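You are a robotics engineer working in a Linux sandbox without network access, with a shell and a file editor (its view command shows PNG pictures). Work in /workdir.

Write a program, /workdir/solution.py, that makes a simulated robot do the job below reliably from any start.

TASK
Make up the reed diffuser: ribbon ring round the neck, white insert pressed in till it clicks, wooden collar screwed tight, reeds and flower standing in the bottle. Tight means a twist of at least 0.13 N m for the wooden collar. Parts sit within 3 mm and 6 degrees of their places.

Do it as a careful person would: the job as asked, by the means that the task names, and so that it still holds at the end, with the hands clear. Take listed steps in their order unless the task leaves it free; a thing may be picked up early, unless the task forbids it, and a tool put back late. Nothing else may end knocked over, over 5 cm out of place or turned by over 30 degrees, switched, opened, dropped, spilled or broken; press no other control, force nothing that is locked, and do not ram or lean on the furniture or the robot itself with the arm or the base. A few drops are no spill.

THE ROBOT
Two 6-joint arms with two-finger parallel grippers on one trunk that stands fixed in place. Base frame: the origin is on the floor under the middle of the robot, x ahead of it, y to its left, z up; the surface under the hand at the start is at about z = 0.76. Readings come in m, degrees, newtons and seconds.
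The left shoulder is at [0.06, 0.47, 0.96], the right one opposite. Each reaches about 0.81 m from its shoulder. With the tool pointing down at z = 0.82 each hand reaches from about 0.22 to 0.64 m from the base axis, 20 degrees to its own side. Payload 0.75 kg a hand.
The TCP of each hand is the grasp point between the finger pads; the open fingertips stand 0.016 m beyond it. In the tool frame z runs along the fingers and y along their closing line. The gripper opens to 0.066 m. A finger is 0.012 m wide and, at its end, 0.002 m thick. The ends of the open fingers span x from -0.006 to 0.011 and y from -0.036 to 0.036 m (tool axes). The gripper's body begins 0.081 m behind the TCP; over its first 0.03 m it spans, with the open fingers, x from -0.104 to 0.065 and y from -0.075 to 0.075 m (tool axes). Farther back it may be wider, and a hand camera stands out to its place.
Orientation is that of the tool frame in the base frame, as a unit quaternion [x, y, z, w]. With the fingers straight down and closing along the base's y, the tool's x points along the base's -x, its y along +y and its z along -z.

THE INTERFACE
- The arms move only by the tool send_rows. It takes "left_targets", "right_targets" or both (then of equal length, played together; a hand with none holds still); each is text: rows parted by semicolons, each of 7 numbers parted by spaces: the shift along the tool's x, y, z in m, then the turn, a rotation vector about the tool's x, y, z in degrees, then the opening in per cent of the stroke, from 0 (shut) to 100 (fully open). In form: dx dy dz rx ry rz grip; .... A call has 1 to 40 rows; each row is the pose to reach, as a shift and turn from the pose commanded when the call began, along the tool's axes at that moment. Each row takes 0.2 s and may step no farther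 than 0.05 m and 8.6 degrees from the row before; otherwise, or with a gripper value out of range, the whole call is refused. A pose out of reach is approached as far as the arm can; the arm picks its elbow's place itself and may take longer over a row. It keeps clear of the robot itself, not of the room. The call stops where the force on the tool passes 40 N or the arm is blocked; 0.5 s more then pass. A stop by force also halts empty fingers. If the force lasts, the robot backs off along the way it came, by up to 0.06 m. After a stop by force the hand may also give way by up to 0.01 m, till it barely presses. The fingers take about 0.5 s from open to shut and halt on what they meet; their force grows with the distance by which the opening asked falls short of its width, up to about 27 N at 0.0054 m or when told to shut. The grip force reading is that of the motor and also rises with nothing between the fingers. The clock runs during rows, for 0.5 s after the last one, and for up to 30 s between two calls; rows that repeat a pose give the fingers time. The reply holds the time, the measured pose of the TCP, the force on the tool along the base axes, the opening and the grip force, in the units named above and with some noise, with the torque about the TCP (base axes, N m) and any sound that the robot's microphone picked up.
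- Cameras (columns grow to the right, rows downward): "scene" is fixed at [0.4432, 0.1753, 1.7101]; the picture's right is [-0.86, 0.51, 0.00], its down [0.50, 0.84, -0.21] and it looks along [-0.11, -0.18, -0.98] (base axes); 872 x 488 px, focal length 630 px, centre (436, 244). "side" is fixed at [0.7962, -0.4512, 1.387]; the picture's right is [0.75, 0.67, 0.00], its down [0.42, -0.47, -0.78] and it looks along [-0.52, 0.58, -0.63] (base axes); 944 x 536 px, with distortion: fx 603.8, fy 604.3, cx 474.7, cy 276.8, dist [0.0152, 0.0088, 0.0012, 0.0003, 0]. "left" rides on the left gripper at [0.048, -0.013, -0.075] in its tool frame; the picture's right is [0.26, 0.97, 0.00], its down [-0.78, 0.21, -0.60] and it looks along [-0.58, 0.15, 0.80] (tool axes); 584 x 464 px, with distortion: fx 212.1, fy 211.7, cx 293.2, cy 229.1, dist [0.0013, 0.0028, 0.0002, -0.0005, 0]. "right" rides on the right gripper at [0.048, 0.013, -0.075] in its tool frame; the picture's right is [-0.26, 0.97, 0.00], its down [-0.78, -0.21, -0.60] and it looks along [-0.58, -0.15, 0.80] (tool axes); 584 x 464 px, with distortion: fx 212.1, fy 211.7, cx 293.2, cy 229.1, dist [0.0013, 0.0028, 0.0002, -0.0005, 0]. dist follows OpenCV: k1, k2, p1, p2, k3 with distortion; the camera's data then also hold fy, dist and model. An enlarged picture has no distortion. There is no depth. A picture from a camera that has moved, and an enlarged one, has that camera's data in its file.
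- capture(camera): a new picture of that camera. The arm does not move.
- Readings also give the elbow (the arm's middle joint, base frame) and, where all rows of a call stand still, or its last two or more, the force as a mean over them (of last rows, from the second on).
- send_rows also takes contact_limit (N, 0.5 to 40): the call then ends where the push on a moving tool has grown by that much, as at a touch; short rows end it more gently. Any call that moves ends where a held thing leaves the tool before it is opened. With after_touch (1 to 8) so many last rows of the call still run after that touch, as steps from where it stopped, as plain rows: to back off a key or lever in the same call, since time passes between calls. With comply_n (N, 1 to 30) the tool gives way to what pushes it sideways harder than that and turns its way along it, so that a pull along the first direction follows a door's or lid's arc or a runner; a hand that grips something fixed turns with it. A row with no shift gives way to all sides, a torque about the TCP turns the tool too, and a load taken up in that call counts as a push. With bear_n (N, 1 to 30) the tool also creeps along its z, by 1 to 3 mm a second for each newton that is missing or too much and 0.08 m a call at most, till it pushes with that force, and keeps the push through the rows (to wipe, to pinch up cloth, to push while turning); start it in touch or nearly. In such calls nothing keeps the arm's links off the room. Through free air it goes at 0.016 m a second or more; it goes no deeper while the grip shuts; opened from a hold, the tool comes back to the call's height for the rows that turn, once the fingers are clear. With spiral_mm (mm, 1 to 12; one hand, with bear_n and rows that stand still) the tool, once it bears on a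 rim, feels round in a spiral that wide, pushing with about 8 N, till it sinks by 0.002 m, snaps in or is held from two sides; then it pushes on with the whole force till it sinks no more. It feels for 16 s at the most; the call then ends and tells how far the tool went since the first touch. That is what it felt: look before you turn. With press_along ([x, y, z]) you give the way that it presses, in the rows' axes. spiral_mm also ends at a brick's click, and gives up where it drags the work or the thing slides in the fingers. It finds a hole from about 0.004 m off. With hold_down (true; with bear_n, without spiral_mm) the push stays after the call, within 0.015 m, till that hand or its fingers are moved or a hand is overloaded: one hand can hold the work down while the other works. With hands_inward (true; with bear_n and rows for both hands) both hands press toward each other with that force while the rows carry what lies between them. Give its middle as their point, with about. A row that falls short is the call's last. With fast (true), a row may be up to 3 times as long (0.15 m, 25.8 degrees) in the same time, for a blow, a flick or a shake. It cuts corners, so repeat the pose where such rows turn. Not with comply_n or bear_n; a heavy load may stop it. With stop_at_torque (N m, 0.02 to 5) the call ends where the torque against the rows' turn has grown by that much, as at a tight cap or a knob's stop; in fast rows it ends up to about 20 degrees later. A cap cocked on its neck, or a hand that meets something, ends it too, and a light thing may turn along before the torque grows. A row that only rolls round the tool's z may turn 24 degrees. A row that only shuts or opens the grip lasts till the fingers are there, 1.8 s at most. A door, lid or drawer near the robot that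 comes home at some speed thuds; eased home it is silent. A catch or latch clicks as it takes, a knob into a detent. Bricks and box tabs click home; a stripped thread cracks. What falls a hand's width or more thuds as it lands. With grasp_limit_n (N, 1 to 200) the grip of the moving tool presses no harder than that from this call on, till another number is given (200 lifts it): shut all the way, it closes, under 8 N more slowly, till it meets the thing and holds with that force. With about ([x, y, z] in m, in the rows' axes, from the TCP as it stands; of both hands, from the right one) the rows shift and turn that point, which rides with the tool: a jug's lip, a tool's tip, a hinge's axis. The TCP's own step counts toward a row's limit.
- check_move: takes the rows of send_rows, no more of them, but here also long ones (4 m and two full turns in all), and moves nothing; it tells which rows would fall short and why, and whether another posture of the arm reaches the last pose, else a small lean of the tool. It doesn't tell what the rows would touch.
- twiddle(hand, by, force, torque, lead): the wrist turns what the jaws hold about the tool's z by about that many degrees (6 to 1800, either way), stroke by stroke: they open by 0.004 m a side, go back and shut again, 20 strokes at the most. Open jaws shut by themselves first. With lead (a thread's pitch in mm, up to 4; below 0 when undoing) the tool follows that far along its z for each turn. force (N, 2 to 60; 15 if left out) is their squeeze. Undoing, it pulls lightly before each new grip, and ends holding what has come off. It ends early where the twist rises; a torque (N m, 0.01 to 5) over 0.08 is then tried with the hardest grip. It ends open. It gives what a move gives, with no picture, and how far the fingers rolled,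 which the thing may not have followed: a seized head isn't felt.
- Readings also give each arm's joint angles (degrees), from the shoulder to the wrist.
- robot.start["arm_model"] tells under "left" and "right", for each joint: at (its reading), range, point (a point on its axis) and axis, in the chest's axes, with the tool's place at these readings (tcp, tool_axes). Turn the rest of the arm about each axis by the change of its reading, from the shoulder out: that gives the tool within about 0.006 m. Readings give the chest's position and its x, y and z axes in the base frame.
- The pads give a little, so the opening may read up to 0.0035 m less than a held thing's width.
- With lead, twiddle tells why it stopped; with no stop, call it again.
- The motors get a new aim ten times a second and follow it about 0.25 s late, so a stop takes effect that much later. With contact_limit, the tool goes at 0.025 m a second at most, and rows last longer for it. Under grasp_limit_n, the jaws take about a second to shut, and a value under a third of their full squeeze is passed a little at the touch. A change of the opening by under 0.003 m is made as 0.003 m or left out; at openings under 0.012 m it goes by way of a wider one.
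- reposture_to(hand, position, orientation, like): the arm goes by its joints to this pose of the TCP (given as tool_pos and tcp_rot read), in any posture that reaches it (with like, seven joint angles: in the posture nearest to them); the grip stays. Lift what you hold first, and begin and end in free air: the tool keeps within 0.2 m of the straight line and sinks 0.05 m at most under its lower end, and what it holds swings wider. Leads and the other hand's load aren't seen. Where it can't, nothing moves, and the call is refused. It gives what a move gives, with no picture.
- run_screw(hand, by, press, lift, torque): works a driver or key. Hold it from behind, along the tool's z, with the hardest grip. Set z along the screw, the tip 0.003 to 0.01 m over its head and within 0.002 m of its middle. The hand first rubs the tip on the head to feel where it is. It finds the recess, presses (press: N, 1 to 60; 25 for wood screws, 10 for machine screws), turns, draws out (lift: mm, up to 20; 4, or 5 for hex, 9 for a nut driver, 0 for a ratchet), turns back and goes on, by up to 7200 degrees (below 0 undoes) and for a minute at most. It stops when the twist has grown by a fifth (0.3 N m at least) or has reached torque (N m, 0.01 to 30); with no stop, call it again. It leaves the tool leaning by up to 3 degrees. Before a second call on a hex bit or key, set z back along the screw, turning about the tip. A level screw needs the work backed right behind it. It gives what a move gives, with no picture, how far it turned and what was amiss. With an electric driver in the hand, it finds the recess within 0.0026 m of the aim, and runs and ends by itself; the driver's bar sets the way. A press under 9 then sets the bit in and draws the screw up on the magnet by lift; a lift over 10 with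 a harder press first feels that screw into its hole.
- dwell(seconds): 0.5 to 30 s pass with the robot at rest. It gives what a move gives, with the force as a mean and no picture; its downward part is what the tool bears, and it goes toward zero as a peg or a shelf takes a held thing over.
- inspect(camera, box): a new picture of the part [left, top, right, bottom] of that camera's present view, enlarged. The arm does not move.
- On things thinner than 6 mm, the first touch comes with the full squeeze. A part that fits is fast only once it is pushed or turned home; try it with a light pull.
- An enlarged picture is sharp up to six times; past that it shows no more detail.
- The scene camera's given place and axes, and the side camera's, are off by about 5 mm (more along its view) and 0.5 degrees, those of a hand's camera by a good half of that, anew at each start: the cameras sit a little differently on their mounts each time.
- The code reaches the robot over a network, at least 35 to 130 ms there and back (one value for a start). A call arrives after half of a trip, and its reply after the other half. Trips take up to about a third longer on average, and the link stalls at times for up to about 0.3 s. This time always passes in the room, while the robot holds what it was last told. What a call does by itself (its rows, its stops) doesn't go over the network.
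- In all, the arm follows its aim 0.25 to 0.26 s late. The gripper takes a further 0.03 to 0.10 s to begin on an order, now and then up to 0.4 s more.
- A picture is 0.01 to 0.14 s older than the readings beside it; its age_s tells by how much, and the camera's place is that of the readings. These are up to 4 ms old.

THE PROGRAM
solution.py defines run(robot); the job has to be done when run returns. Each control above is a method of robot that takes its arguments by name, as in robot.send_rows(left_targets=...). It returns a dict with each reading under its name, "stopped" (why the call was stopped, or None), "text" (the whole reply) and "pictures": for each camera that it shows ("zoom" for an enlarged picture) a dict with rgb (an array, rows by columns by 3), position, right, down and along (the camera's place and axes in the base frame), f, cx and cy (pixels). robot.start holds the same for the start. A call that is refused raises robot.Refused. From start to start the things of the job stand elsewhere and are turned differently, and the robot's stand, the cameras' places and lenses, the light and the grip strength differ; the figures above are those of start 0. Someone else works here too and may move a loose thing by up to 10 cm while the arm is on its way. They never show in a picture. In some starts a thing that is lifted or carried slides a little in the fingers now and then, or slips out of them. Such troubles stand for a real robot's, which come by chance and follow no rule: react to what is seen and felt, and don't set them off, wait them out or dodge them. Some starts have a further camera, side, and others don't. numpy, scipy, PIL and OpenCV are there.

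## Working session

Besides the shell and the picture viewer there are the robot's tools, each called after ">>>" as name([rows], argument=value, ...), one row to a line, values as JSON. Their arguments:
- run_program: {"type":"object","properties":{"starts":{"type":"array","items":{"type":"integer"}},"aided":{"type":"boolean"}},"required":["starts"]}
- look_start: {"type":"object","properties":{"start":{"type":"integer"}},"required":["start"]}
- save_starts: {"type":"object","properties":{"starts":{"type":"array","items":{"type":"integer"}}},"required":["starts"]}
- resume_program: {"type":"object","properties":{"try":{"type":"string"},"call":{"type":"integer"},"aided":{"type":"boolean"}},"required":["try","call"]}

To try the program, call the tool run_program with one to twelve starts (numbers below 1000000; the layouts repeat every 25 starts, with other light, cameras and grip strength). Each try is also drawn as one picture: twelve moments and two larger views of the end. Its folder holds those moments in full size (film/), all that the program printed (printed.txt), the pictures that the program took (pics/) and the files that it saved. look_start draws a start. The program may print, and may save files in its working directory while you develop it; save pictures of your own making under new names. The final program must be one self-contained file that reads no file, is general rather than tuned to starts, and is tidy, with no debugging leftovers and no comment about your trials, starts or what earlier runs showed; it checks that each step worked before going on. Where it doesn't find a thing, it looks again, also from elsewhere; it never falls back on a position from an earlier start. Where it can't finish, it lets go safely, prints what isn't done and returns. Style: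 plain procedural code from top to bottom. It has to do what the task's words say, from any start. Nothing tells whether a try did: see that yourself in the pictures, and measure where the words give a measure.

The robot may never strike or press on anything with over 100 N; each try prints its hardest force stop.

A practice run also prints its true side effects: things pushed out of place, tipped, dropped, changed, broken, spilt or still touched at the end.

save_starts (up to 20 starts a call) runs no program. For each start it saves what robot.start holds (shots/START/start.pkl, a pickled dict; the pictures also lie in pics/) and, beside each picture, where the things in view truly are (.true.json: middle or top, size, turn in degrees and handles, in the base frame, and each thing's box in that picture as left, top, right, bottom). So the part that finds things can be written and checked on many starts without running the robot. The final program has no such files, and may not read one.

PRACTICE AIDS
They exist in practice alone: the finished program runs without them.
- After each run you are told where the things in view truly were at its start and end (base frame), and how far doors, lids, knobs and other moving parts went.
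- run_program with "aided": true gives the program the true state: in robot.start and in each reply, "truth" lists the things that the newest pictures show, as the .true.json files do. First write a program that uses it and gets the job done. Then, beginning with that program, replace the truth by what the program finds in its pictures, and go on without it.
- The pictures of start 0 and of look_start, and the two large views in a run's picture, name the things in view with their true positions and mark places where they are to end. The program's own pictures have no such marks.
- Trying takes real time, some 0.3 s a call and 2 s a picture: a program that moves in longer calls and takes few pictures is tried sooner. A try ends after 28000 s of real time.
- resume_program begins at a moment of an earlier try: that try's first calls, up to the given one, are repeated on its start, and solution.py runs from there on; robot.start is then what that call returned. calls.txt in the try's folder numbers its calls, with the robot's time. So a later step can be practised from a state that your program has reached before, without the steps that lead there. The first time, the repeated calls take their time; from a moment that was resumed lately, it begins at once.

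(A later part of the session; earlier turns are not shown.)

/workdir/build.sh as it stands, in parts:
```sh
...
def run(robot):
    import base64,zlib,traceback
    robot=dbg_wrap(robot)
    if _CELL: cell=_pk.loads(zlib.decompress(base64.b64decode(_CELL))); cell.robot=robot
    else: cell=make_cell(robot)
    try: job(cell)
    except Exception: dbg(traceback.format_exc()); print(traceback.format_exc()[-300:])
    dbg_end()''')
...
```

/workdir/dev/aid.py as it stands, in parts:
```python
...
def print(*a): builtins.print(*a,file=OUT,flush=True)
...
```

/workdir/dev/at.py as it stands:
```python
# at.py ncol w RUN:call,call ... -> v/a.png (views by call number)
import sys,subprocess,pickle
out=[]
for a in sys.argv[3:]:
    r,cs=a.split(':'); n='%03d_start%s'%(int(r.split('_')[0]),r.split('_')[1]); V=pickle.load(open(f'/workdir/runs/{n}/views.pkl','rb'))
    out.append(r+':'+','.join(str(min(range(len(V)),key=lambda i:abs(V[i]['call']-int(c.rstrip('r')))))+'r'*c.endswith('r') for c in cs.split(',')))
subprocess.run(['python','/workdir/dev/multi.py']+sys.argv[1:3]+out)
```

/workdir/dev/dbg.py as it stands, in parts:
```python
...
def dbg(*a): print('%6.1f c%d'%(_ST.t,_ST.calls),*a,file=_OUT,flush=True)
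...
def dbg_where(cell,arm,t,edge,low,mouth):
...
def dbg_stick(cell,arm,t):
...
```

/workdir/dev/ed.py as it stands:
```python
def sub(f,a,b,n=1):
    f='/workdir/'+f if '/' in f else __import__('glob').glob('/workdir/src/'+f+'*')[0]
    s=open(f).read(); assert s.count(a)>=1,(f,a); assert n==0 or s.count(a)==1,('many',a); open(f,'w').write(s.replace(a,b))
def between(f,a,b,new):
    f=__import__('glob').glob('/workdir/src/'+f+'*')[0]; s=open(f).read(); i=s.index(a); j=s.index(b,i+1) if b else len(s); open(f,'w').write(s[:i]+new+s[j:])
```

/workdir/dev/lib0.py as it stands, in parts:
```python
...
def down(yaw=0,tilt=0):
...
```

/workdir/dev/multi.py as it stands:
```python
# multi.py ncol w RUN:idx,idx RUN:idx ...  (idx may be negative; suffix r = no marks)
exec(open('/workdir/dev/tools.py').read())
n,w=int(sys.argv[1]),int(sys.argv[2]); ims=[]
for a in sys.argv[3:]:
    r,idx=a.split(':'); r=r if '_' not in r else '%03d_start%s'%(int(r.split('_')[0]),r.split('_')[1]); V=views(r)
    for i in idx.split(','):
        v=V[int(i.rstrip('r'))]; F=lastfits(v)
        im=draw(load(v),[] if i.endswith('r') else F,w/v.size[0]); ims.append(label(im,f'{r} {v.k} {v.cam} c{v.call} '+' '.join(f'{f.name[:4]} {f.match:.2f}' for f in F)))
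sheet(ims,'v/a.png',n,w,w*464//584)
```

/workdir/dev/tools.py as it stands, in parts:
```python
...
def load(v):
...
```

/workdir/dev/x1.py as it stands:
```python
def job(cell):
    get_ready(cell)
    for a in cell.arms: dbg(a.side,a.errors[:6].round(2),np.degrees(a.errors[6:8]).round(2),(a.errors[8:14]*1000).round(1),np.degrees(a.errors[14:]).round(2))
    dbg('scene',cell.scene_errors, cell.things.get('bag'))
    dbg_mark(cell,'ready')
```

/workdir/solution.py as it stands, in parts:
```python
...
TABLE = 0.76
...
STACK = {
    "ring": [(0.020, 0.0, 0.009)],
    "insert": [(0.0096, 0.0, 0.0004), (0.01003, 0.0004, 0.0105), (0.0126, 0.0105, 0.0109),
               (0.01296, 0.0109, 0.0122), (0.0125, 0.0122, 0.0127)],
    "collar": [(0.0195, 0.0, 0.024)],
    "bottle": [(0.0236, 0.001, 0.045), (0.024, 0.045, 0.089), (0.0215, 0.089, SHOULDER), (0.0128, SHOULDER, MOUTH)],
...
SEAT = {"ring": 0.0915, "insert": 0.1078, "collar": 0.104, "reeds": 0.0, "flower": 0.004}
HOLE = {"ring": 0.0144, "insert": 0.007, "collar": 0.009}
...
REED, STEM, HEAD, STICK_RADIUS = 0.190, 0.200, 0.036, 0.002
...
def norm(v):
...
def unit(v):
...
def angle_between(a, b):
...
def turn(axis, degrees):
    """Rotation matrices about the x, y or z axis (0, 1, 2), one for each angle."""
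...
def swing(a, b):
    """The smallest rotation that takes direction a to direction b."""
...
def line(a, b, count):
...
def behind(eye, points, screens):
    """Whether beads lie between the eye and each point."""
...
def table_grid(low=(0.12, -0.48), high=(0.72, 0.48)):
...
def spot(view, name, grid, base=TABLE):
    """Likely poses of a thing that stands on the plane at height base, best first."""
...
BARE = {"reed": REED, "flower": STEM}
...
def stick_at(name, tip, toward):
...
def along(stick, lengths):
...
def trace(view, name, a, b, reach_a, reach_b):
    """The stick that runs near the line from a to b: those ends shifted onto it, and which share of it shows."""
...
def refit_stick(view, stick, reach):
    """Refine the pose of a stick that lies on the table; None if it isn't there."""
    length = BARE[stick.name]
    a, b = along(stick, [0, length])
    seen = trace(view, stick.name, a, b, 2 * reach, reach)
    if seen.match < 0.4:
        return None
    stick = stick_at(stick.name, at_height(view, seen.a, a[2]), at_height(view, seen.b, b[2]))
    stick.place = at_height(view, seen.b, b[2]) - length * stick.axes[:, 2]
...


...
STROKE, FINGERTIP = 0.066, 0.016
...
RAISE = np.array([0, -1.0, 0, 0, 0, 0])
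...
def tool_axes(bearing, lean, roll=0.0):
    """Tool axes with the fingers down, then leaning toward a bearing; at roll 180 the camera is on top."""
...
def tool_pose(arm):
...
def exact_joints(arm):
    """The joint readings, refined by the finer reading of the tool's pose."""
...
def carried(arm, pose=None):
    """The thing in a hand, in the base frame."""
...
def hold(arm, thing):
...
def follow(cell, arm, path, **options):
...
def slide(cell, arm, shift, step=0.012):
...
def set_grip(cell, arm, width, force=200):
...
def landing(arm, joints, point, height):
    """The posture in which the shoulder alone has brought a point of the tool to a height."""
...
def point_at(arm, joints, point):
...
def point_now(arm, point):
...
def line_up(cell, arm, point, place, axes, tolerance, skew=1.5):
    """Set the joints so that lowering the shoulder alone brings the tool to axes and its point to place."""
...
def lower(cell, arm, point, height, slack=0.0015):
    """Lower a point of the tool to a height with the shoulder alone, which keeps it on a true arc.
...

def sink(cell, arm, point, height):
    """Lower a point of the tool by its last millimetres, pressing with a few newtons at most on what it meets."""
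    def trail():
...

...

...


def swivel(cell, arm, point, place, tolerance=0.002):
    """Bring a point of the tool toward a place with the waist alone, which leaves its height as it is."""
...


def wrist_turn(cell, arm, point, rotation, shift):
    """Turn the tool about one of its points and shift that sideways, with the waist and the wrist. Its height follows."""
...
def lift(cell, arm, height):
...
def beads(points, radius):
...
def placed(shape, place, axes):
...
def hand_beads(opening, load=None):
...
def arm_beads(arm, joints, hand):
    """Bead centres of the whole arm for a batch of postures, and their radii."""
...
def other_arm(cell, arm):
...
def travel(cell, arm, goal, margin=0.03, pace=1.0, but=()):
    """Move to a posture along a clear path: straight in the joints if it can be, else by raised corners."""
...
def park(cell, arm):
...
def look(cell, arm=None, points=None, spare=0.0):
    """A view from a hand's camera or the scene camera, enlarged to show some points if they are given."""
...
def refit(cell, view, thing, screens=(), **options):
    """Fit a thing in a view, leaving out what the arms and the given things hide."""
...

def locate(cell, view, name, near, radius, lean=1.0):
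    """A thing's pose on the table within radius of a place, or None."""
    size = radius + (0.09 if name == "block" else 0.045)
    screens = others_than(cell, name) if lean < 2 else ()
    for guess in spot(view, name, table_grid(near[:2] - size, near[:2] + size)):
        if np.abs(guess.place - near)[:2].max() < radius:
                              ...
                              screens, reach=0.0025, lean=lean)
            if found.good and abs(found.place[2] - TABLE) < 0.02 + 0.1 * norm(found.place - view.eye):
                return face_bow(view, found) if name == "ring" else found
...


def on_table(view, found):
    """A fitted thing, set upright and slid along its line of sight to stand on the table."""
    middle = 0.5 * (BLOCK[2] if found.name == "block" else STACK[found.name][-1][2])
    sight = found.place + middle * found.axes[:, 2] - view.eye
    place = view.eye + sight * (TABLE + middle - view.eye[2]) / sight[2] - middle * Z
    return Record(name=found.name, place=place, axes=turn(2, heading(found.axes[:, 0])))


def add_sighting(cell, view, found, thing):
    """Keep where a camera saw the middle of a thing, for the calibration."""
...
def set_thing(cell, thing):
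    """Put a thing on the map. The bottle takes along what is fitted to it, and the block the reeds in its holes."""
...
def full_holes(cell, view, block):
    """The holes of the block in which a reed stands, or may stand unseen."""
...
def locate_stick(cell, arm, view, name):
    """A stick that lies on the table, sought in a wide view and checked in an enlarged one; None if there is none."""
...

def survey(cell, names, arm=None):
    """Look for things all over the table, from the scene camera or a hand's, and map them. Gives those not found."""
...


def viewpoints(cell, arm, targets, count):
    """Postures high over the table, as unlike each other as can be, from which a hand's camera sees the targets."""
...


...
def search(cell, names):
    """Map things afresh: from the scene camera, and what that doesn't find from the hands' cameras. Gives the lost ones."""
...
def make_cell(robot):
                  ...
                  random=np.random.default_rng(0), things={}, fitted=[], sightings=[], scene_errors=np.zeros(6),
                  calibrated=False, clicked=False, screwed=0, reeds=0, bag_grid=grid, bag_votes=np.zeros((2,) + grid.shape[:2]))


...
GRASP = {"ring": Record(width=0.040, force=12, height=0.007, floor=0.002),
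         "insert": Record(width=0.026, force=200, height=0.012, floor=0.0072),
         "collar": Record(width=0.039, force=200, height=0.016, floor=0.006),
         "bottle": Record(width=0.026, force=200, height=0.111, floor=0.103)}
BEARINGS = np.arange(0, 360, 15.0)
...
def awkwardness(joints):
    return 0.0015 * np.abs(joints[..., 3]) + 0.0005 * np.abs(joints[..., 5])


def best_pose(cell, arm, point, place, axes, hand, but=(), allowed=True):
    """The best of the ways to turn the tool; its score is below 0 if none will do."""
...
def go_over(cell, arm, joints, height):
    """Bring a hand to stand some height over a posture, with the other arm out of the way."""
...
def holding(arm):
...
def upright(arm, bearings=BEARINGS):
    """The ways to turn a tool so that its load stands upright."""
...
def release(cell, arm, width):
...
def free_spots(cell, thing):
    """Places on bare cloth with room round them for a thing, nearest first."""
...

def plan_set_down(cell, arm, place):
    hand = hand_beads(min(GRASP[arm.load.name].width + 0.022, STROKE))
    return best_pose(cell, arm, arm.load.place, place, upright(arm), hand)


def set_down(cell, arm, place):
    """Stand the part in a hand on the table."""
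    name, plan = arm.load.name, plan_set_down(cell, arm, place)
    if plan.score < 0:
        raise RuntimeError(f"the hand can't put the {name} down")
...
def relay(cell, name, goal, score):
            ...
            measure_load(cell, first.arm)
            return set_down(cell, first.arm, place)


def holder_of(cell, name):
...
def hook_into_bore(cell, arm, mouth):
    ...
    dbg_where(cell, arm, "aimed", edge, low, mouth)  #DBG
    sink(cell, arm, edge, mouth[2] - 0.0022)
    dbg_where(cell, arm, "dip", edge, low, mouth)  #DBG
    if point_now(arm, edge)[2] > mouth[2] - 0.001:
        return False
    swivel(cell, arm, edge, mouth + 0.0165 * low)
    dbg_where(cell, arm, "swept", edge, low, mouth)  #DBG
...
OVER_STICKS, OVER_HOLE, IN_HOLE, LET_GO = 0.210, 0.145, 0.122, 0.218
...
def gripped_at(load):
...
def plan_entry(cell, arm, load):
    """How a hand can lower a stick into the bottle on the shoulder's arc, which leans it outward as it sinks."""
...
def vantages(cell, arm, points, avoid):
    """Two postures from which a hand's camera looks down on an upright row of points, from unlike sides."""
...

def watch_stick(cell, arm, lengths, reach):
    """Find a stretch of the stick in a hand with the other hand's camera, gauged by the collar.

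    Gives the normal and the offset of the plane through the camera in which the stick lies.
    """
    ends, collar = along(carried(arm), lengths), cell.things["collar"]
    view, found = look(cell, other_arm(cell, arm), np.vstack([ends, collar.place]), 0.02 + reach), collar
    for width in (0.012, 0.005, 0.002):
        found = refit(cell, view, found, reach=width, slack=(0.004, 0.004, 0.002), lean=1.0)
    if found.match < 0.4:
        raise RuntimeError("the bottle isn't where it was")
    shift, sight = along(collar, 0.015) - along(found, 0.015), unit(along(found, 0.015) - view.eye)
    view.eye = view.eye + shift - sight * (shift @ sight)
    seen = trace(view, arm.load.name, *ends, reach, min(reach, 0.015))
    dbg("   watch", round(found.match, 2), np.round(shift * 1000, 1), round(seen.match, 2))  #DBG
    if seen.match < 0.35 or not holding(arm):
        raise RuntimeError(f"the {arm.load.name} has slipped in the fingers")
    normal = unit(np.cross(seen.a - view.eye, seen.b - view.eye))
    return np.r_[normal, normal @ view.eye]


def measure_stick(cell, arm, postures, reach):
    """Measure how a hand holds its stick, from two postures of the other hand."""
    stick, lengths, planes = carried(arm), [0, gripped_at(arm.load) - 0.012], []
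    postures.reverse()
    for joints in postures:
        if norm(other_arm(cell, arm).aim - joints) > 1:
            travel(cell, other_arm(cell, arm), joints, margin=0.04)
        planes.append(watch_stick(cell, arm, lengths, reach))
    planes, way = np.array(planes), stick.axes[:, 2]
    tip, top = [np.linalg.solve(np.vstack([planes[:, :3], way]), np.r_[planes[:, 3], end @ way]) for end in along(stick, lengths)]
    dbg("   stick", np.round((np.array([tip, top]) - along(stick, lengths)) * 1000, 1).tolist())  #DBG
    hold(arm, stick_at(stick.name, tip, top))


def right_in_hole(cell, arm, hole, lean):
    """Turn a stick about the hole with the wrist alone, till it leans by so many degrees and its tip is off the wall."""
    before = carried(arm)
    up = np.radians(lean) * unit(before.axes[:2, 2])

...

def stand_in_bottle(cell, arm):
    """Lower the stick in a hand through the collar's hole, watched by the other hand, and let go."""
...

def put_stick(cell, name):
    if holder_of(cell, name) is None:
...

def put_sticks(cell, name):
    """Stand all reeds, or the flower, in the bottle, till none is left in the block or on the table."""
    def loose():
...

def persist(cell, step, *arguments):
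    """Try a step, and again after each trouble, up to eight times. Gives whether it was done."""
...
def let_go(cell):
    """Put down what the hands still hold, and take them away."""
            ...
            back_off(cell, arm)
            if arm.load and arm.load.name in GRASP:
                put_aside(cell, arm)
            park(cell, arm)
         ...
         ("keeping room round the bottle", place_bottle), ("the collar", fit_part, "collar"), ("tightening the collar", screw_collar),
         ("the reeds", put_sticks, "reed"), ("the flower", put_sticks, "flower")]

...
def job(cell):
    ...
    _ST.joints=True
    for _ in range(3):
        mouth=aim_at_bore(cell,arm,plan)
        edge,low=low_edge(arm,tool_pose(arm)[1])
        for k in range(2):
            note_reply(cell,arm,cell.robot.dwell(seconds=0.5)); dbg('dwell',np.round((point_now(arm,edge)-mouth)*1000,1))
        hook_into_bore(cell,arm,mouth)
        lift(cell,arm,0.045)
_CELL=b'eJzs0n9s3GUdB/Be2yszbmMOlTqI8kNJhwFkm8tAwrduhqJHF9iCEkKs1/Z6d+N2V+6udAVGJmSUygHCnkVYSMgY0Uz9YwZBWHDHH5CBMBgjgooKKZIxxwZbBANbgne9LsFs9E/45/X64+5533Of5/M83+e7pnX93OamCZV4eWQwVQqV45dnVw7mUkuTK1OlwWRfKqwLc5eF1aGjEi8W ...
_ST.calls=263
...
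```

```bash
cd /workdir; grep -vE "CMP|swung|bottle" runs/061_start4/out.txt | sed -E 's/ F \[.*//; s/ +/ /g' | cut -c1-170 | head -90
```

```text
 0.0 c264 travel left 0 2 [ 48. 50. 33. -14. 95. 5.] [0.073 0.046]
 290.9 c268 line_up [ 1.8 2. -0. ] [0.6 0.3 0.3]
 292.9 c269 J l aim [ 47.54 50.01 32.56 -15. 94.75 5.34] lag [-0.01 0.39 0.94 -0.07 -0.19 -0.08] p [481.5 83.7 946. ]
 292.9 c269 line_up [ 0.1 -0.3 -0. ] [-0.1 0.6 0.2]
 294.0 c270 J l aim [ 47.54 51.02 32.56 -15. 94.75 5.34] lag [-0.02 1.02 -0.34 0.13 0.61 -0.23] p [481.2 83. 936. ]
 294.8 c271 J l aim [ 47.54 51.42 32.56 -15. 94.75 5.34] lag [-0.01 0.39 1.93 0.12 -0.71 0.11] p [480. 84.4 926.6]
 294.8 c273 line_up [ 1.1 -0. -0. ] [0.1 0.5 0.1]
 297.0 c274 J l aim [ 47.54 52.64 32.56 -15. 94.75 5.34] lag [ 0. 0.01 1.19 0.05 -0.41 0.05] p [480.5 84. 922.1]
 297.8 c275 J l aim [ 47.54 53.27 32.56 -15. 94.75 5.34] lag [-0.02 0.14 1.11 0.11 -0.46 0.02] p [480.4 84.1 915. ]
 298.6 c276 J l aim [ 47.54 53.65 32.56 -15. 94.75 5.34] lag [ 0. 0.09 1.27 0.07 -0.28 0.08] p [479.4 85.1 911. ]
 298.6 c276 line_up [ 0.9 -0.1 -0. ] [0. 0.5 0.1]
 300.0 c277 J l aim [ 47.54 53.65 32.56 -15.05 94.68 5.34] lag [-0.01 0.51 0.99 -0.24 -0.58 -0.14] p [481.6 84.6 908.6]
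 300.0 c277 line_up [-1.7 0.5 -0. ] [0.1 1.1 0.3]
 301.2 c278 J l aim [ 47.54 53.65 32.56 -14.91 94.91 5.34] lag [-0.02 1.36 -0.48 -0.3 0.25 -0.27] p [481.5 84.4 907.6]
 301.2 c278 line_up [-1.5 0.6 -0. ] [-0.1 0.8 0.2]
 302.6 c279 J l aim [ 47.54 53.65 32.56 -14.81 95.14 5.34] lag [-0.08 1.17 0.25 -0.12 0.05 0.17] p [479.8 85.8 905.6]
 302.6 c279 line_up [ 0.3 -0.6 -0. ] [-0.1 0.4 -0.3]
 303.6 c280 J l aim [ 47.54 53.65 32.56 -14.81 95.14 5.34] lag [-0.08 0.96 0.16 -0.03 0.3 0.11] p [479.2 85.8 908.1]
 303.6 c280 dwell [-4.7 -3.7 4.4]
 304.7 c281 J l aim [ 47.54 53.65 32.56 -14.81 95.14 5.34] lag [-0.06 1.04 0.01 -0.03 0.37 0.1 ] p [479.2 85.6 908.1]
 304.7 c281 dwell [-4.7 -3.9 4.4]
 304.7 c282 aimed [ 6.1 -0.8 4.4] 16.2 (16, 0.892) (0, 0.819)
 305.8 c283 J l aim [ 47.54 53.83 32.56 -14.81 95.14 5.34] lag [-0.04 0.71 0.38 -0.02 -0.09 0.21] p [479.5 85.1 907.6]
 305.8 c283 creep 6.1
 306.8 c284 J l aim [ 47.54 54.01 32.56 -14.81 95.14 5.34] lag [-0.03 0.99 0.49 -0.02 -0.16 0.05] p [479.1 85.3 902.5]
 306.8 c284 creep 1.0
 307.8 c285 J l aim [ 47.54 54.1 32.56 -14.81 95.14 5.34] lag [-0.03 0.7 0.3 0.02 0.32 0.05] p [478.3 85.9 905.4]
 307.8 c285 creep 3.9
 308.8 c286 J l aim [ 47.54 54.28 32.56 -14.81 95.14 5.34] lag [-0.03 0.59 0.18 0.02 0.38 0.03] p [478.4 85.8 905.4]
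 308.8 c286 creep 3.9
 309.8 c287 J l aim [ 47.54 53.78 32.56 -14.81 95.14 5.34] lag [-0.02 0.91 0.85 0.03 -0.39 -0.05] p [478.9 85.2 903.6]
 309.8 c288 dip [ 6.7 -0.8 -0.1] 16.1 (16, 0.888) (0, 0.819)
 311.5 c289 J l aim [ 47.54 47.72 32.56 -14.81 95.14 5.34] lag [-0.03 2.15 -0.02 0.13 0.42 -0.22] p [480.1 83.4 955.7]
 311.5 c292 line_up [ 2.2 0.1 -0. ] [-0.1 0.1 0.2]
 313.4 c293 J l aim [ 47.54 47.72 32.56 -15.14 94.86 5.34] lag [-0.03 1.74 0.99 0.07 -0.45 -0.07] p [482. 83.4 955. ]
 313.4 c293 line_up [-0.4 -0.2 -0. ] [0.1 0.8 0.2]
 314.6 c294 J l aim [ 47.54 49.54 32.56 -15.14 94.86 5.34] lag [-0.03 0.34 0.82 0.22 -0.13 -0.08] p [481.2 83.6 951.5]
 315.8 c295 J l aim [ 47.54 51.05 32.56 -15.14 94.86 5.34] lag [ 0. 0.78 -0.08 0.13 0.4 -0.2 ] p [481.2 83.5 936.9]
 316.6 c296 J l aim [ 47.54 51.45 32.56 -15.14 94.86 5.34] lag [-0.04 0.44 0.77 0.19 -0.42 -0.26] p [481.7 83.3 931.8]
 317.5 c297 J l aim [ 47.54 51.63 32.56 -15.14 94.86 5.34] lag [-0.03 0.81 0.28 0.13 0.2 -0.34] p [481.1 84.1 929.1]
 317.5 c299 line_up [ 0.4 0.4 -0. ] [0.1 0.6 0.4]
 319.0 c300 J l aim [ 47.54 52.83 32.56 -15.14 94.86 5.34] lag [-0.01 0.78 0.1 0.13 0.28 -0.09] p [480.6 84.3 918.4]
 319.8 c301 J l aim [ 47.54 53.23 32.56 -15.14 94.86 5.34] lag [-0.04 0.6 0.87 0.21 -0.36 -0.11] p [480.4 84.6 912.2]
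 320.6 c302 J l aim [ 47.54 53.45 32.56 -15.14 94.86 5.34] lag [-0.04 0.23 1.19 0.21 -0.53 -0.06] p [480.2 84.8 912. ]
 321.4 c303 J l aim [ 47.54 53.65 32.56 -15.14 94.86 5.34] lag [-0.05 0.21 1.55 0.16 -0.92 -0.11] p [480.6 85. 908.4]
 321.4 c303 line_up [-0.4 0.2 -0. ] [0.2 0.8 0.3]
 322.2 c304 J l aim [ 47.54 53.88 32.56 -15.14 94.86 5.34] lag [-0.04 0.4 0.86 0.26 -0.18 -0.08] p [479.6 85.2 907.7]
 323.0 c305 J l aim [ 47.54 54.06 32.56 -15.14 94.86 5.34] lag [-0.06 0.24 1.59 0.32 -0.85 -0.16] p [479.7 85.2 903.6]
 324.1 c306 J l aim [ 47.54 54.06 32.56 -15.14 94.86 5.34] lag [-0.06 0.24 1.64 0.32 -0.89 -0.15] p [479.7 85.2 903.4]
 324.1 c306 dwell [-4.4 -4.3 0.3]
 325.2 c307 J l aim [ 47.54 54.06 32.56 -15.14 94.86 5.34] lag [-0.07 0.2 1.73 0.32 -0.94 -0.14] p [479.7 85.3 903.3]
 325.2 c307 dwell [-4.4 -4.2 0.2]
 325.2 c308 aimed [ 6.1 -0.2 0.2] 16.2 (16, 0.888) (0, 0.819)
 326.3 c309 J l aim [ 47.54 54.17 32.56 -15.14 94.86 5.34] lag [-0.05 0.15 1.64 0.27 -0.75 -0.16] p [479.4 85.6 903.3]
 326.3 c309 creep 2.4
 327.3 c310 J l aim [ 47.54 54.29 32.56 -15.14 94.86 5.34] lag [-0.05 0.09 1.52 0.27 -0.7 -0.18] p [479.5 85.5 903.3]
 327.3 c310 creep 2.4
 328.3 c311 J l aim [ 47.54 54.41 32.56 -15.14 94.86 5.34] lag [-0.05 -0.03 1.54 0.27 -0.72 -0.17] p [479.5 85.5 903.2]
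 328.3 c311 creep 2.3
 329.3 c312 J l aim [ 47.54 53.95 32.56 -15.14 94.86 5.34] lag [-0.07 0.61 0.42 0.3 0.06 -0.3 ] p [479.9 85.1 907.2]
 329.3 c313 dip [6.1 0.2 4.1] 16.2 (16, 0.892) (0, 0.819)
 331.0 c314 J l aim [ 47.54 47.89 32.56 -15.14 94.86 5.34] lag [-0.05 2.87 -0.29 0.27 0.44 -0.14] p [481.7 82.9 948.5]
 331.0 c317 line_up [ 0.1 0.6 -0. ] [0. 0.5 0. ]
 332.8 c318 J l aim [ 47.54 49.21 32.56 -15.14 94.86 5.34] lag [-0.05 1.16 0.3 0.11 -0.06 -0.12] p [482.3 83.2 949.6]
 333.9 c319 J l aim [ 47.54 50.51 32.56 -15.14 94.86 5.34] lag [-0.05 0.53 0.66 0.13 -0.06 -0.09] p [481.4 84. 940.9]
 334.7 c320 J l aim [ 47.54 51.03 32.56 -15.14 94.86 5.34] lag [-0.04 0.47 0.58 0.29 -0.13 -0.12] p [481.2 83.3 936.6]
 335.5 c321 J l aim [ 47.54 51.43 32.56 -15.14 94.86 5.34] lag [-0.04 0.85 0.08 0.23 0.27 -0.14] p [481.2 83.6 931.6]
 335.5 c323 line_up [ 0.5 0.5 -0. ] [0. 0.4 0.1]
 337.2 c324 J l aim [ 47.54 52.96 32.56 -15.14 94.86 5.34] lag [-0.07 0.32 0.9 0.25 -0.26 -0.11] p [480.5 84.7 917.4]
 338.1 c325 J l aim [ 47.54 53.36 32.56 -15.14 94.86 5.34] lag [-0.07 0.62 0.32 0.25 0.13 -0.15] p [480.4 84.8 913.5]
 338.9 c326 J l aim [ 47.54 53.66 32.56 -15.14 94.86 5.34] lag [-0.07 0.68 0.65 0.3 -0.22 -0.27] p [480.2 84.8 908.1]
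 338.9 c326 line_up [-0. 0.4 -0. ] [0.1 0.5 0.3]
 339.7 c327 J l aim [ 47.54 53.87 32.56 -15.14 94.86 5.34] lag [-0.05 0.57 1.41 0.21 -0.73 -0.07] p [479.9 85.3 903.3]
 340.8 c328 J l aim [ 47.54 53.87 32.56 -15.14 94.86 5.34] lag [-0.05 0.53 1.5 0.21 -0.79 -0.06] p [479.9 85.4 903.2]
 340.8 c328 dwell [-4.1 -4.1 0.1]
 341.9 c329 J l aim [ 47.54 53.87 32.56 -15.14 94.86 5.34] lag [-0.05 0.49 1.59 0.21 -0.84 -0.04] p [479.8 85.4 903.1]
 341.9 c329 dwell [-4.2 -4.1 -0. ]
 341.9 c330 aimed [ 5.9 -0.1 -0. ] 16.3 (16, 0.888) (0, 0.819)
 343.0 c331 J l aim [ 47.54 53.98 32.56 -15.14 94.86 5.34] lag [-0.08 0.95 -0.05 0.25 0.33 -0.11] p [480.2 85.1 906. ]
 343.0 c331 creep 5.1
 344.0 c332 J l aim [ 47.54 53.48 32.56 -15.14 94.86 5.34] lag [-0.07 1.52 -1.33 0.12 1.04 -0.36] p [481.3 84.3 911.9]
 344.0 c333 dip [5.6 1.9 8.8] 16.3 (16, 0.896) (0, 0.819)
 345.5 c334 J l aim [ 47.54 47.44 32.56 -15.14 94.86 5.34] lag [ 0.01 1.99 1.6 0.03 -0.87 -0.02] p [481.7 83.4 952.1]
```

```bash
cd /workdir; grep -l spiral dev/*.py; python dev/t10.py 58 | grep start4 | cut -c690-1500
```

```text
dev/x10.py
.2 | b+0.8 a+0.4 d5.3,0.3,-0.4 | b+0.8 a+1.2 d5.6,0.0,-0.3 | b+0.9 a+3.2 d6.6,-0.9,-2.5 s-0.9 f8.2 B-5.5
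```

```bash
cd /workdir; for d in runs/05[5-9]_start*; do echo -n "$d: "; grep -h -E " opening 0.00" $d/out.txt | awk '{printf "%s ",$4}'; echo -n " | watch "; grep -h " watch " $d/out.txt | awk '{print $NF}' | sort -n | head -4 | tr '\n' ' '; echo -n " | miss "; grep -h " miss \[" $d/out.txt | sed -E 's/.*\[ *//; s/\].*//' | awk '{printf "%.1f ", sqrt($1*$1+$2*$2)}'; echo; done; grep -h -E "take (0|1|2|3|flower)|entry" runs/058_start7/out.txt | cut -c1-100 | head -8; grep -E "TROUBLE|borne" -B3 runs/058_start0/out.txt | grep -A5 -B5 "get down" | cut -c1-120; grep -B6 "reach far" runs/058_start4/out.txt | cut -c1-140
```

```text
runs/055_start10:  | watch  | miss 
runs/055_start2:  | watch  | miss 
runs/055_start4:  | watch  | miss 
runs/055_start7:  | watch  | miss 
runs/056_start1: 0.0017 0.0017 0.0014 0.0034  | watch 0.45 0.65 0.65 0.67  | miss 2.2 3.1 0.7 3.2 3.5 4.3 3.0 2.4 1.0 
runs/057_start10: 0.0018 0.0032 0.0014 0.0014  | watch 0.49 0.54 0.59 0.59  | miss 2.4 1.3 2.1 1.7 
runs/057_start2: 0.0018 0.0016 0.0016 0.0033  | watch 0.34 0.65 0.7 0.74  | miss 2.1 1.1 1.8 1.8 
runs/057_start4: 0.0018 0.0028 0.0018 0.0014  | watch 0.44 0.62 0.66 0.71  | miss 3.2 2.3 1.0 0.7 2.0 
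runs/057_start7:  | watch  | miss 
runs/058_start0: 0.0018 0.0032 0.0018 0.0032  | watch 0.36 0.37 0.61 0.7  | miss 2.3 1.1 2.0 2.1 
runs/058_start4: 0.0016 0.003 0.003 0.0016  | watch 0.66 0.7 0.7 0.76  | miss 1.3 2.0 3.4 1.9 4.1 1.6 
runs/058_start7: 0.0016 0.0035 0.0016 0.0016 0.0016  | watch 0.04 0.09 0.27 0.53  | miss 0.9 3.3 0.3 4.8 2.5 1.2 
runs/058_start8: 0.0015 0.0015 0.0015  | watch 0.58 0.67 0.7 0.71  | miss 4.3 2.4 2.2 1.3 
runs/059_start7: 0.0016  | watch 0.79 0.8 0.81 0.85  | miss 2.8 
 624.8 c492 take 2 left [42. 54. 52. 67. 94. 72.] 70 1.86 0.178
 640.1 c501 entry reed left [ 49.  33.  65.  54.  30. 120.] 1.86
 685.7 c526 take 3 left [ 46.  55.  50.  63. 104.  69.] 70 1.86 0.178
 702.1 c536 entry reed left [ 48.  33.  65.  54.  31. 119.] 1.86
 756.4 c571 take 1 left [ 89.  57.  45. -70.  90. -76.] 70 1.86 0.178
 779.6 c582 entry reed left [ 49.  33.  64.  53.  30. 120.] 1.86
 842.5 c625 take flower right [32. 39. 87.  5. 57. 30.] 5 1.83 0.178
 861.3 c637 entry flower right [ 68.  38.  71. -90.  89. -73.] 1.83
--
 707.5 c549    seen flower [ 0.2 -2.5  0.2]
 708.8 c550    line_up [ 2.4  1.1 -0. ] [ 0.3 -0.3  1. ]
 710.0 c551    line_up [-1.1 -1.  -0. ] [-0.   0.7  0.4]
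 713.6 c554    borne 0.13 -1.17 12.0
 714.6 c555 TROUBLE the hand doesn't get down to the flower
 609.6 c609    follows [0.75 0.5 ] 0.1 6.2
 611.5 c611    seen bottle [0.  0.4] 0.77
 611.5 c612    bottle 0.82
 611.5 c612    CMP bottle [-3.  -0.6  2. ] 0.7 0
 611.5 c613    swung insert 0.88 [ 0.1 -0.   0.2] [-15.1  -6.7]
 611.5 c613    CMP insert [-2.7 -1.5 -0. ] 16.7 15
 611.5 c613 TROUBLE the left hand can't reach far enough
```

```bash
cd /workdir; grep -E " c(54[3-9]|55[0-9]|57[0-9]) " runs/058_start0/out.txt | grep -E "take|TRUE flower|seen|opening|TRUE block" | cut -c1-140; python dev/at.py 3 500 58_0:549,556
```

```text
 698.5 c546 take flower right [ 51.  28. 108.  -9.  39. -74.] 7 1.64 0.178
 707.5 c549    seen flower [ 0.2 -2.5  0.2]
 714.6 c556    TRUE flower [0.302, -0.114, 0.765] yaw 39.0 tilt 82
 743.8 c571 take flower right [ 51.  30. 105.  -7.  44. -72.] 5 1.82 0.178
 750.7 c574    seen flower [-0.6 -1.7  0.1]
```

View /workdir/v/a.png

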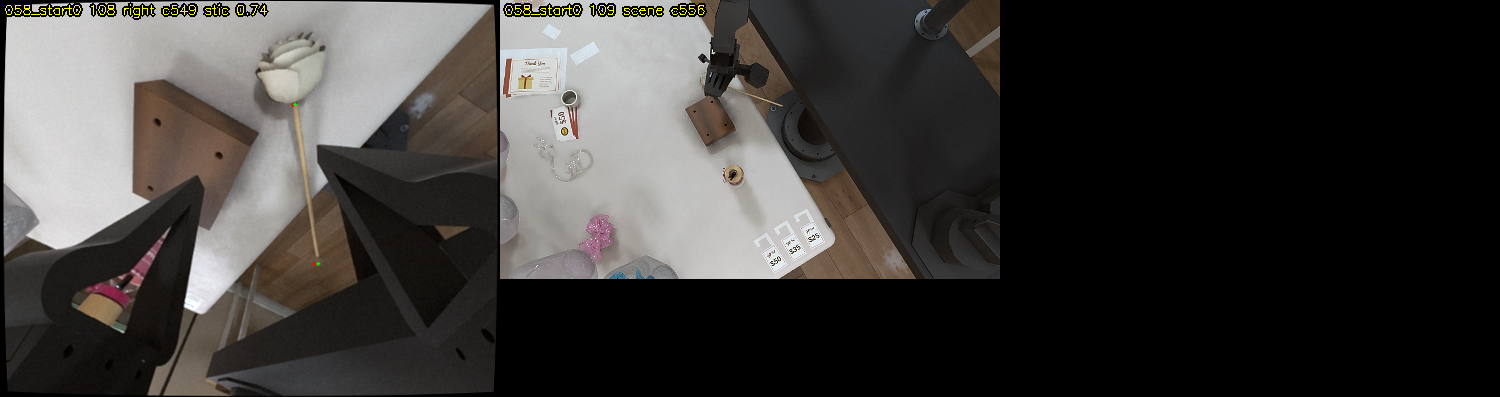

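```bash
cd /workdir; cp -r src old/src_058
python - <<'E'
exec(open('/workdir/dev/ed.py').read())
between('p3','def sink(','def swivel(','''def trail(arm, point):
    """How far a point of the tool is above where it is commanded."""
    return point_now(arm, point)[2] - point_at(arm, arm.aim, point)[2]


def shift_aim(cell, arm, point, rise):
    follow(cell, arm, [landing(arm, arm.aim, point, point_at(arm, arm.aim, point)[2] + rise)] * 2)


def sink(cell, arm, point, height):
    """Lower a point of the tool by its last millimetres, pressing with a few newtons at most on what it meets."""
    free = trail(arm, point)
    while point_now(arm, point)[2] > height + 0.0004 and trail(arm, point) < free + 0.0035:
        shift_aim(cell, arm, point, -np.clip(0.5 * (point_now(arm, point)[2] - height), 0.0009, 0.0018))
        dbg("   creep", np.round((point_now(arm, point)[2] - height) * 1000, 1))  #DBG
    shift_aim(cell, arm, point, max(trail(arm, point) - free, 0) + 0.001)


def feel_down(cell, arm, point, height, step):
    """Lower a point of the tool in short steps. Gives whether it got to the height without being borne on the way."""
    free = [trail(arm, point)]
    while point_now(arm, point)[2] > height + step / 2:
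        before = point_now(arm, point)[2]
        shift_aim(cell, arm, point, -step)
        dbg("   feel", np.round(1000 * np.array([point_now(arm, point)[2] - TABLE, trail(arm, point), np.median(free)]), 1), arm.force[2])  #DBG
        if trail(arm, point) > np.median(free) + 0.005 + step:
            return False
        if point_now(arm, point)[2] < before - 0.6 * step:
            free.append(trail(arm, point))
    return True


''')
sub('p7','''    sink(cell, arm, edge, mouth[2] - 0.0022)
    dbg_where(cell, arm, "dip", edge, low, mouth)  #DBG
    if point_now(arm, edge)[2] > mouth[2] - 0.001:
        return False
''','''    for _ in range(3):
        sink(cell, arm, edge, mouth[2] - 0.0026)
        if point_now(arm, edge)[2] < mouth[2] - 0.0017:
            break
    dbg_where(cell, arm, "dip", edge, low, mouth)  #DBG
    if point_now(arm, edge)[2] > mouth[2] - 0.001:
        return False
''')
sub('p6','''    return 0.0015 * np.abs(joints[..., 3]) + 0.0005 * np.abs(joints[..., 5])''','''    """How much a posture counts against a plan: a twisted wrist does, and so does a stretched arm, which is unsteady."""
    return 0.0015 * np.abs(joints[..., 3]) + 0.0005 * np.abs(joints[..., 5]) + 0.01 * np.maximum(50 - joints[..., 2], 0)''')
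sub('p6','''def plan_set_down(cell, arm, place):
    hand = hand_beads(min(GRASP[arm.load.name].width + 0.022, STROKE))
    return best_pose(cell, arm, arm.load.place, place, upright(arm), hand)


def set_down(cell, arm, place):
    """Stand the part in a hand on the table."""
    name, plan = arm.load.name, plan_set_down(cell, arm, place)
''','''def plan_set_down(cell, arm, place, allowed=True):
    hand = hand_beads(min(GRASP[arm.load.name].width + 0.022, STROKE))
    return best_pose(cell, arm, arm.load.place, place, upright(arm), hand, allowed=allowed)


def set_down(cell, arm, place, onward=None):
    """Stand the part in a hand on the table; the ring if possible with its bow clear of the fingers that take it onward."""
    name, plan = arm.load.name, plan_set_down(cell, arm, place)
    if onward and name == "ring":
        turned = plan_set_down(cell, arm, place, np.abs(upright(arm) @ arm.load.axes[:, 1] @ onward.axes[:, 1]) < 0.2)
        plan = turned if turned.score > 1.1 else plan
''')
sub('p6','return set_down(cell, first.arm, place)','return set_down(cell, first.arm, place, onward)')
sub('p2b','seen.match < 0.4','seen.match < 0.5')
# the bottle by what is on its neck
sub('p5','''def locate(cell, view, name, near, radius, lean=1.0):
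    """A thing's pose on the table within radius of a place, or None."""''','''def locate(cell, view, name, near, radius, lean=1.0):
    """A thing's pose within radius of a place, and at about its height, or None."""''')
sub('p5','table_grid(near[:2] - size, near[:2] + size)):','table_grid(near[:2] - size, near[:2] + size), near[2]):')
sub('p5','abs(found.place[2] - TABLE) <','abs(found.place[2] - near[2]) <')
sub('p5','''def on_table(view, found):
    """A fitted thing, set upright and slid along its line of sight to stand on the table."""''','''def on_table(view, found, base=TABLE):
    """A fitted thing, set upright and slid along its line of sight to stand on the table, or at another height."""''')
sub('p5','(TABLE + middle - view.eye[2])','(base + middle - view.eye[2])')
between('p5','def survey(','def viewpoints(','''def find_round_or_block(cell, arm, view, name, base=TABLE):
    """A thing that stands at a height, sought in a wide view and fitted in an enlarged one; None if there is none."""
    for guess in spot(view, name, table_grid(), base):
        if name in HOLE and "bottle" in cell.things and behind(view.eye, guess.place[None], beads(along(cell.things["bottle"], 0.11), 0.02))[0]:
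            continue
        top = {"bottle": 0.1, "block": REED}.get(name, 0) * Z
        close = look(cell, arm, guess.place + [0 * Z, top], 0.09 if name == "block" else 0.05)
        seen = locate(cell, close, name, guess.place, 0.012, lean=2.0)
        if seen:
            found = on_table(close, seen, base)
            if name == "block":
                found.full = full_holes(cell, close, found)
            elif not cell.calibrated:
                add_sighting(cell, close, seen, found)
            return found
    return None


def survey(cell, names, arm=None):
    """Look for things all over the table, from the scene camera or a hand's, and map them. Gives those not found."""
    view, missing = look(cell, arm), []
    for name in names:
        known = cell.things.pop(name, None)
        found = locate_stick(cell, arm, view, name) if name in BARE else find_round_or_block(cell, arm, view, name)
        for part in ("collar", "ring"):
            if name == "bottle" and not found and part in cell.fitted:
                found = find_round_or_block(cell, arm, view, part, TABLE + SEAT[part])
                found = found and Record(name=name, place=found.place - SEAT[part] * Z, axes=np.eye(3))
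        if found:
            set_thing(cell, known if name in STACK and known and norm(found.place - known.place) < 0.003 else found)
        else:
            missing.append(name)
        dbg("   survey", name, found and found.place, found and getattr(found, "full", ""))  #DBG
    return missing


''')
sub('p5','screwed=0, reeds=0,','screwed=0, reeds=0, lean=0 * Z,')
between('p9a','def watch_stick(','def right_in_hole(','''def watch_stick(cell, arm, lengths, reach):
    """Find a stretch of the stick in a hand with the other hand's camera, gauged by the collar.

    Gives the normal and the offset of the plane through the camera in which the stick lies.
    """
    ends, collar = along(carried(arm), lengths), cell.things["collar"]
    for spare in (reach, 0.1):
        view, found = look(cell, other_arm(cell, arm), np.vstack([ends, collar.place]), 0.02 + spare), collar
        for width in (0.012, 0.005, 0.002):
            found = refit(cell, view, found, reach=width, slack=(0.004, 0.004, 0.002), lean=1.0)
        if found.match < 0.4:
            raise RuntimeError("the bottle isn't where it was")
        shift, sight = along(collar, 0.015) - along(found, 0.015), unit(along(found, 0.015) - view.eye)
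        view.eye = view.eye + shift - sight * (shift @ sight)
        seen = trace(view, arm.load.name, *ends, spare, min(spare, 0.02))
        dbg("   watch", round(found.match, 2), np.round(shift * 1000, 1), round(seen.match, 2))  #DBG
        if seen.match > 0.42:
            normal = unit(np.cross(seen.a - view.eye, seen.b - view.eye))
            return np.r_[normal, normal @ view.eye]
    raise RuntimeError(f"the {arm.load.name} has slipped in the fingers")


def measure_stick(cell, arm, postures, reach):
    """Measure how a hand holds its stick, from two postures of the other hand. Gives by how many degrees it has swung."""
    stick, planes = carried(arm), []
    lengths = [max(TABLE + OVER_HOLE - 0.01 - stick.place[2], 0), gripped_at(arm.load) - 0.012]
    postures.reverse()
    for joints in postures:
        if norm(other_arm(cell, arm).aim - joints) > 1:
            travel(cell, other_arm(cell, arm), joints, margin=0.04)
        planes.append(watch_stick(cell, arm, lengths, reach))
    planes, way = np.array(planes), stick.axes[:, 2]
    low, top = [np.linalg.solve(np.vstack([planes[:, :3], way]), np.r_[planes[:, 3], end @ way]) for end in along(stick, lengths)]
    dbg("   stick", np.round((np.array([low, top]) - along(stick, lengths)) * 1000, 1).tolist())  #DBG
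    hold(arm, stick_at(stick.name, top - lengths[1] * unit(top - low), top))
    return angle_between(top - low, way)


''')
between('p9a','def stand_in_bottle(','def put_stick(','''def aim_stick(cell, arm, plan, postures, target):
    """Bring a stick's tip over the collar so that it sinks onto a target. Gives whether it is well aimed."""
    def miss():
        return point_at(arm, landing(arm, exact_joints(arm), arm.load.place, target[2]), arm.load.place) - target

    line_up(cell, arm, arm.load.place, target, swing(plan.axes @ arm.load.axes[:, 2], plan.up) @ plan.axes, 0.001, skew=2)
    if not feel_down(cell, arm, arm.load.place, TABLE + OVER_HOLE, 0.012):
        return False
    measure_stick(cell, arm, postures, 0.012)
    dbg("   miss", np.round(miss() * 1000, 1))  #DBG
    for _ in range(4):
        if 0.0012 < norm(miss()) < 0.008:
            wrist_turn(cell, arm, arm.load.place, 0 * Z, -0.7 * miss())
            dbg("   nudged", np.round(miss() * 1000, 1))  #DBG
    return norm(miss()) < 0.003


def sink_stick(cell, arm, postures, hole):
    """Feel a stick through the hole and on down. Gives whether it went in; its tip may land on the insert or on other sticks."""
    if not feel_down(cell, arm, arm.load.place, TABLE + 0.1, 0.003):
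        return False
    measure_stick(cell, arm, postures, 0.012)
    dbg("   through", np.round((along(carried(arm), (hole - carried(arm).place)[2]) - hole) * 1000, 1))  #DBG
    return norm(along(carried(arm), (hole - carried(arm).place)[2]) - hole) < HOLE["collar"] \\
        and feel_down(cell, arm, arm.load.place, TABLE + LET_GO - gripped_at(arm.load), 0.005)


def let_stick_go(cell, arm):
    set_grip(cell, arm, STROKE if arm.load.name == "flower" else 0.03)
    arm.load = None
    slide(cell, arm, 0.015 * Z - 0.07 * tool_pose(arm)[1][:, 2])


def stand_in_bottle(cell, arm):
    """Lower the stick in a hand through the collar's hole, watched by the other hand, and let go."""
    name, watcher, hole = arm.load.name, other_arm(cell, arm), along(cell.things["bottle"], IN_HOLE)
    plan = plan_entry(cell, arm, arm.load)
    if plan.score < 0:
        raise RuntimeError(f"the hand can't hold the {name} over the bottle")
    dbg("entry", name, arm.side, np.round(plan.joints), round(plan.score, 2))  #DBG
    park(cell, watcher)
    set_grip(cell, watcher, STROKE)
    travel(cell, arm, landing(arm, plan.joints, arm.load.place, TABLE + OVER_STICKS + 0.02), pace=0.7)
    centres, radii = arm_beads(arm, plan.joints + np.array([[-9], [0], [10]]) * RAISE, hand_beads(0.01))
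    postures = vantages(cell, watcher, line(hole, hole + 0.22 * Z, 12), beads(centres.reshape(-1, 3), np.tile(radii, 3)))
    # The hole is freest on the side from which the standing reeds lean away.
    for bearing in (180, 135, 225, 180, 90, 270, 0):
        if measure_stick(cell, arm, postures, 0.04) > 10 or not holding(arm):
            raise RuntimeError(f"the {name} has slipped in the fingers")
        if aim_stick(cell, arm, plan, postures, hole + 0.0025 * turn(2, bearing) @ cell.lean) and sink_stick(cell, arm, postures, hole):
            break
        dbg_stick(cell, arm, "blocked")  #DBG
        lift(cell, arm, TABLE + OVER_STICKS - carried(arm).place[2])
    else:
        raise RuntimeError(f"the {name} doesn't go into the bottle")
    right_in_hole(cell, arm, hole, 7 if name == "reed" else 0)
    dbg_stick(cell, arm, "in")  #DBG
    cell.lean = unit(carried(arm).axes[:, 2] * [1, 1, 0])
    let_stick_go(cell, arm)
    cell.fitted.append("reeds" if name == "reed" else name)
    set_thing(cell, cell.things["bottle"])
    dbg_stick(cell, arm, "free")  #DBG
    park(cell, watcher)


def lay_down(cell, arm):
    """Lay the stick in a hand on a free strip of the table, if there is one."""
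    spots, way, length = free_spots(cell, carried(arm)), arm.load.axes[:, 2], gripped_at(arm.load)
    axes, grip = tool_axes(BEARINGS, 0) @ swing(way, np.sign(way[0]) * X), along(arm.load, length)
    for place in spots:
        strips = place + (axes @ way)[:, None] * np.array([-0.15, -0.1, -0.05, 0.03])[:, None]
        free = norm(strips[:, :, None] - spots).min(axis=2).max(axis=1) < 0.025
        plan = best_pose(cell, arm, grip, place + 0.022 * Z, axes, hand_beads(0.03), allowed=free)
        if plan.score > 1.4:
            go_over(cell, arm, plan.joints, 0.05)
            line_up(cell, arm, grip, place + 0.022 * Z, plan.axes, 0.005, skew=3)
            lower(cell, arm, grip, TABLE + 0.02, 0.003)
            let_stick_go(cell, arm)
            return


''')
between('p9b','def put_sticks(','def persist(','''def loose(cell, name):
    return sum(thing.name == name for key, thing in cell.things.items() if key not in cell.fitted) + bool(holder_of(cell, name))


def put_reeds(cell):
    """Stand the reeds in the bottle, till the block is seen to be empty and none is left on the table."""
    while True:
        if not loose(cell, "reed"):
            search(cell, ["block"])
        if not loose(cell, "reed") and cell.fitted.count("reeds") < cell.reeds and search(cell, ["reed"]):
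            print("A reed is neither in the block nor on the table; it may be in the bottle.")
        if not loose(cell, "reed"):
            return
        put_stick(cell, "reed")


def put_flower(cell):
    if not loose(cell, "flower") and search(cell, ["flower"]):
        raise RuntimeError("the flower isn't to be seen")
    put_stick(cell, "flower")


def back_off(cell, arm):
    """Get a hand clear of its work. It keeps a part that it still holds, but puts the bottle down."""
    if arm.load and not holding(arm):
        if arm.load.name in BARE:
            let_stick_go(cell, arm)
        arm.load = None
    if arm.load and arm.load.name == "bottle":
        lower(cell, arm, arm.load.place, TABLE - 0.002)
        release(cell, arm, STROKE)
    if arm.load is None:
        set_grip(cell, arm, arm.opening + 0.02)
    lowest = placed(hand_beads(arm.opening, arm.load), *tool_pose(arm))[:, 2].min()
    height = TABLE + (OVER_STICKS if "reeds" in cell.fitted else 0.15) - lowest
    if height > 0:
        lift(cell, arm, height)
    park(cell, arm)


def put_aside(cell, arm):
    """Put what a hand holds on a free place of the table."""
    if arm.load.name in BARE:
        return lay_down(cell, arm)
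    for place in free_spots(cell, carried(arm)):
        if plan_set_down(cell, arm, place).score > 1.5:
            return set_down(cell, arm, place)


def recover(cell, afresh):
    """After trouble, clear the hands and find out where everything is now. To start afresh, what is held is put down."""
    for arm in sorted(cell.arms, key=lambda arm: -arm.read_place[2]):
        back_off(cell, arm)
    cell.things.pop("reed", None)
    names = [name for name in ("bottle", "ring", "insert", "collar", "block", "flower") if name not in cell.fitted]
    if "bottle" in search(cell, [name for name in names if not holder_of(cell, name)]):
        raise RuntimeError("the bottle isn't to be seen")
    for arm in cell.arms:
        if afresh and arm.load:
            put_aside(cell, arm)


''')
sub('p9b','''            if arm.load and arm.load.name in GRASP:
                put_aside''','''            if arm.load:
                put_aside''')
sub('p9b','("the reeds", put_sticks, "reed"), ("the flower", put_sticks, "flower")]','("the reeds", put_reeds), ("the flower", put_flower)]')
E
sed -i 's/if _CELL: cell=_pk.loads(zlib.decompress(base64.b64decode(_CELL))); cell.robot=robot/if _CELL: cell=_pk.loads(zlib.decompress(base64.b64decode(_CELL))); cell.robot=robot; vars(cell).update({k:v for k,v in _NEW.items() if k not in vars(cell)})/' build.sh
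echo '_NEW=dict(lean=0*Z)' >> dev/dbg.py
cat > dev/x35.py <<'E'
def job(cell):
    cell.lean=np.array([0.65,-0.76,0])
    persist(cell,put_flower); let_go(cell)
E
./build.sh final; python -m pyflakes solution.py; ./build.sh x35 runs/058_start7/cell_s9_625.pkl; python -m pyflakes solution.py | grep -v redefinition | head
```

```text
python3.13: No module named pyflakes
python3.13: No module named pyflakes
```

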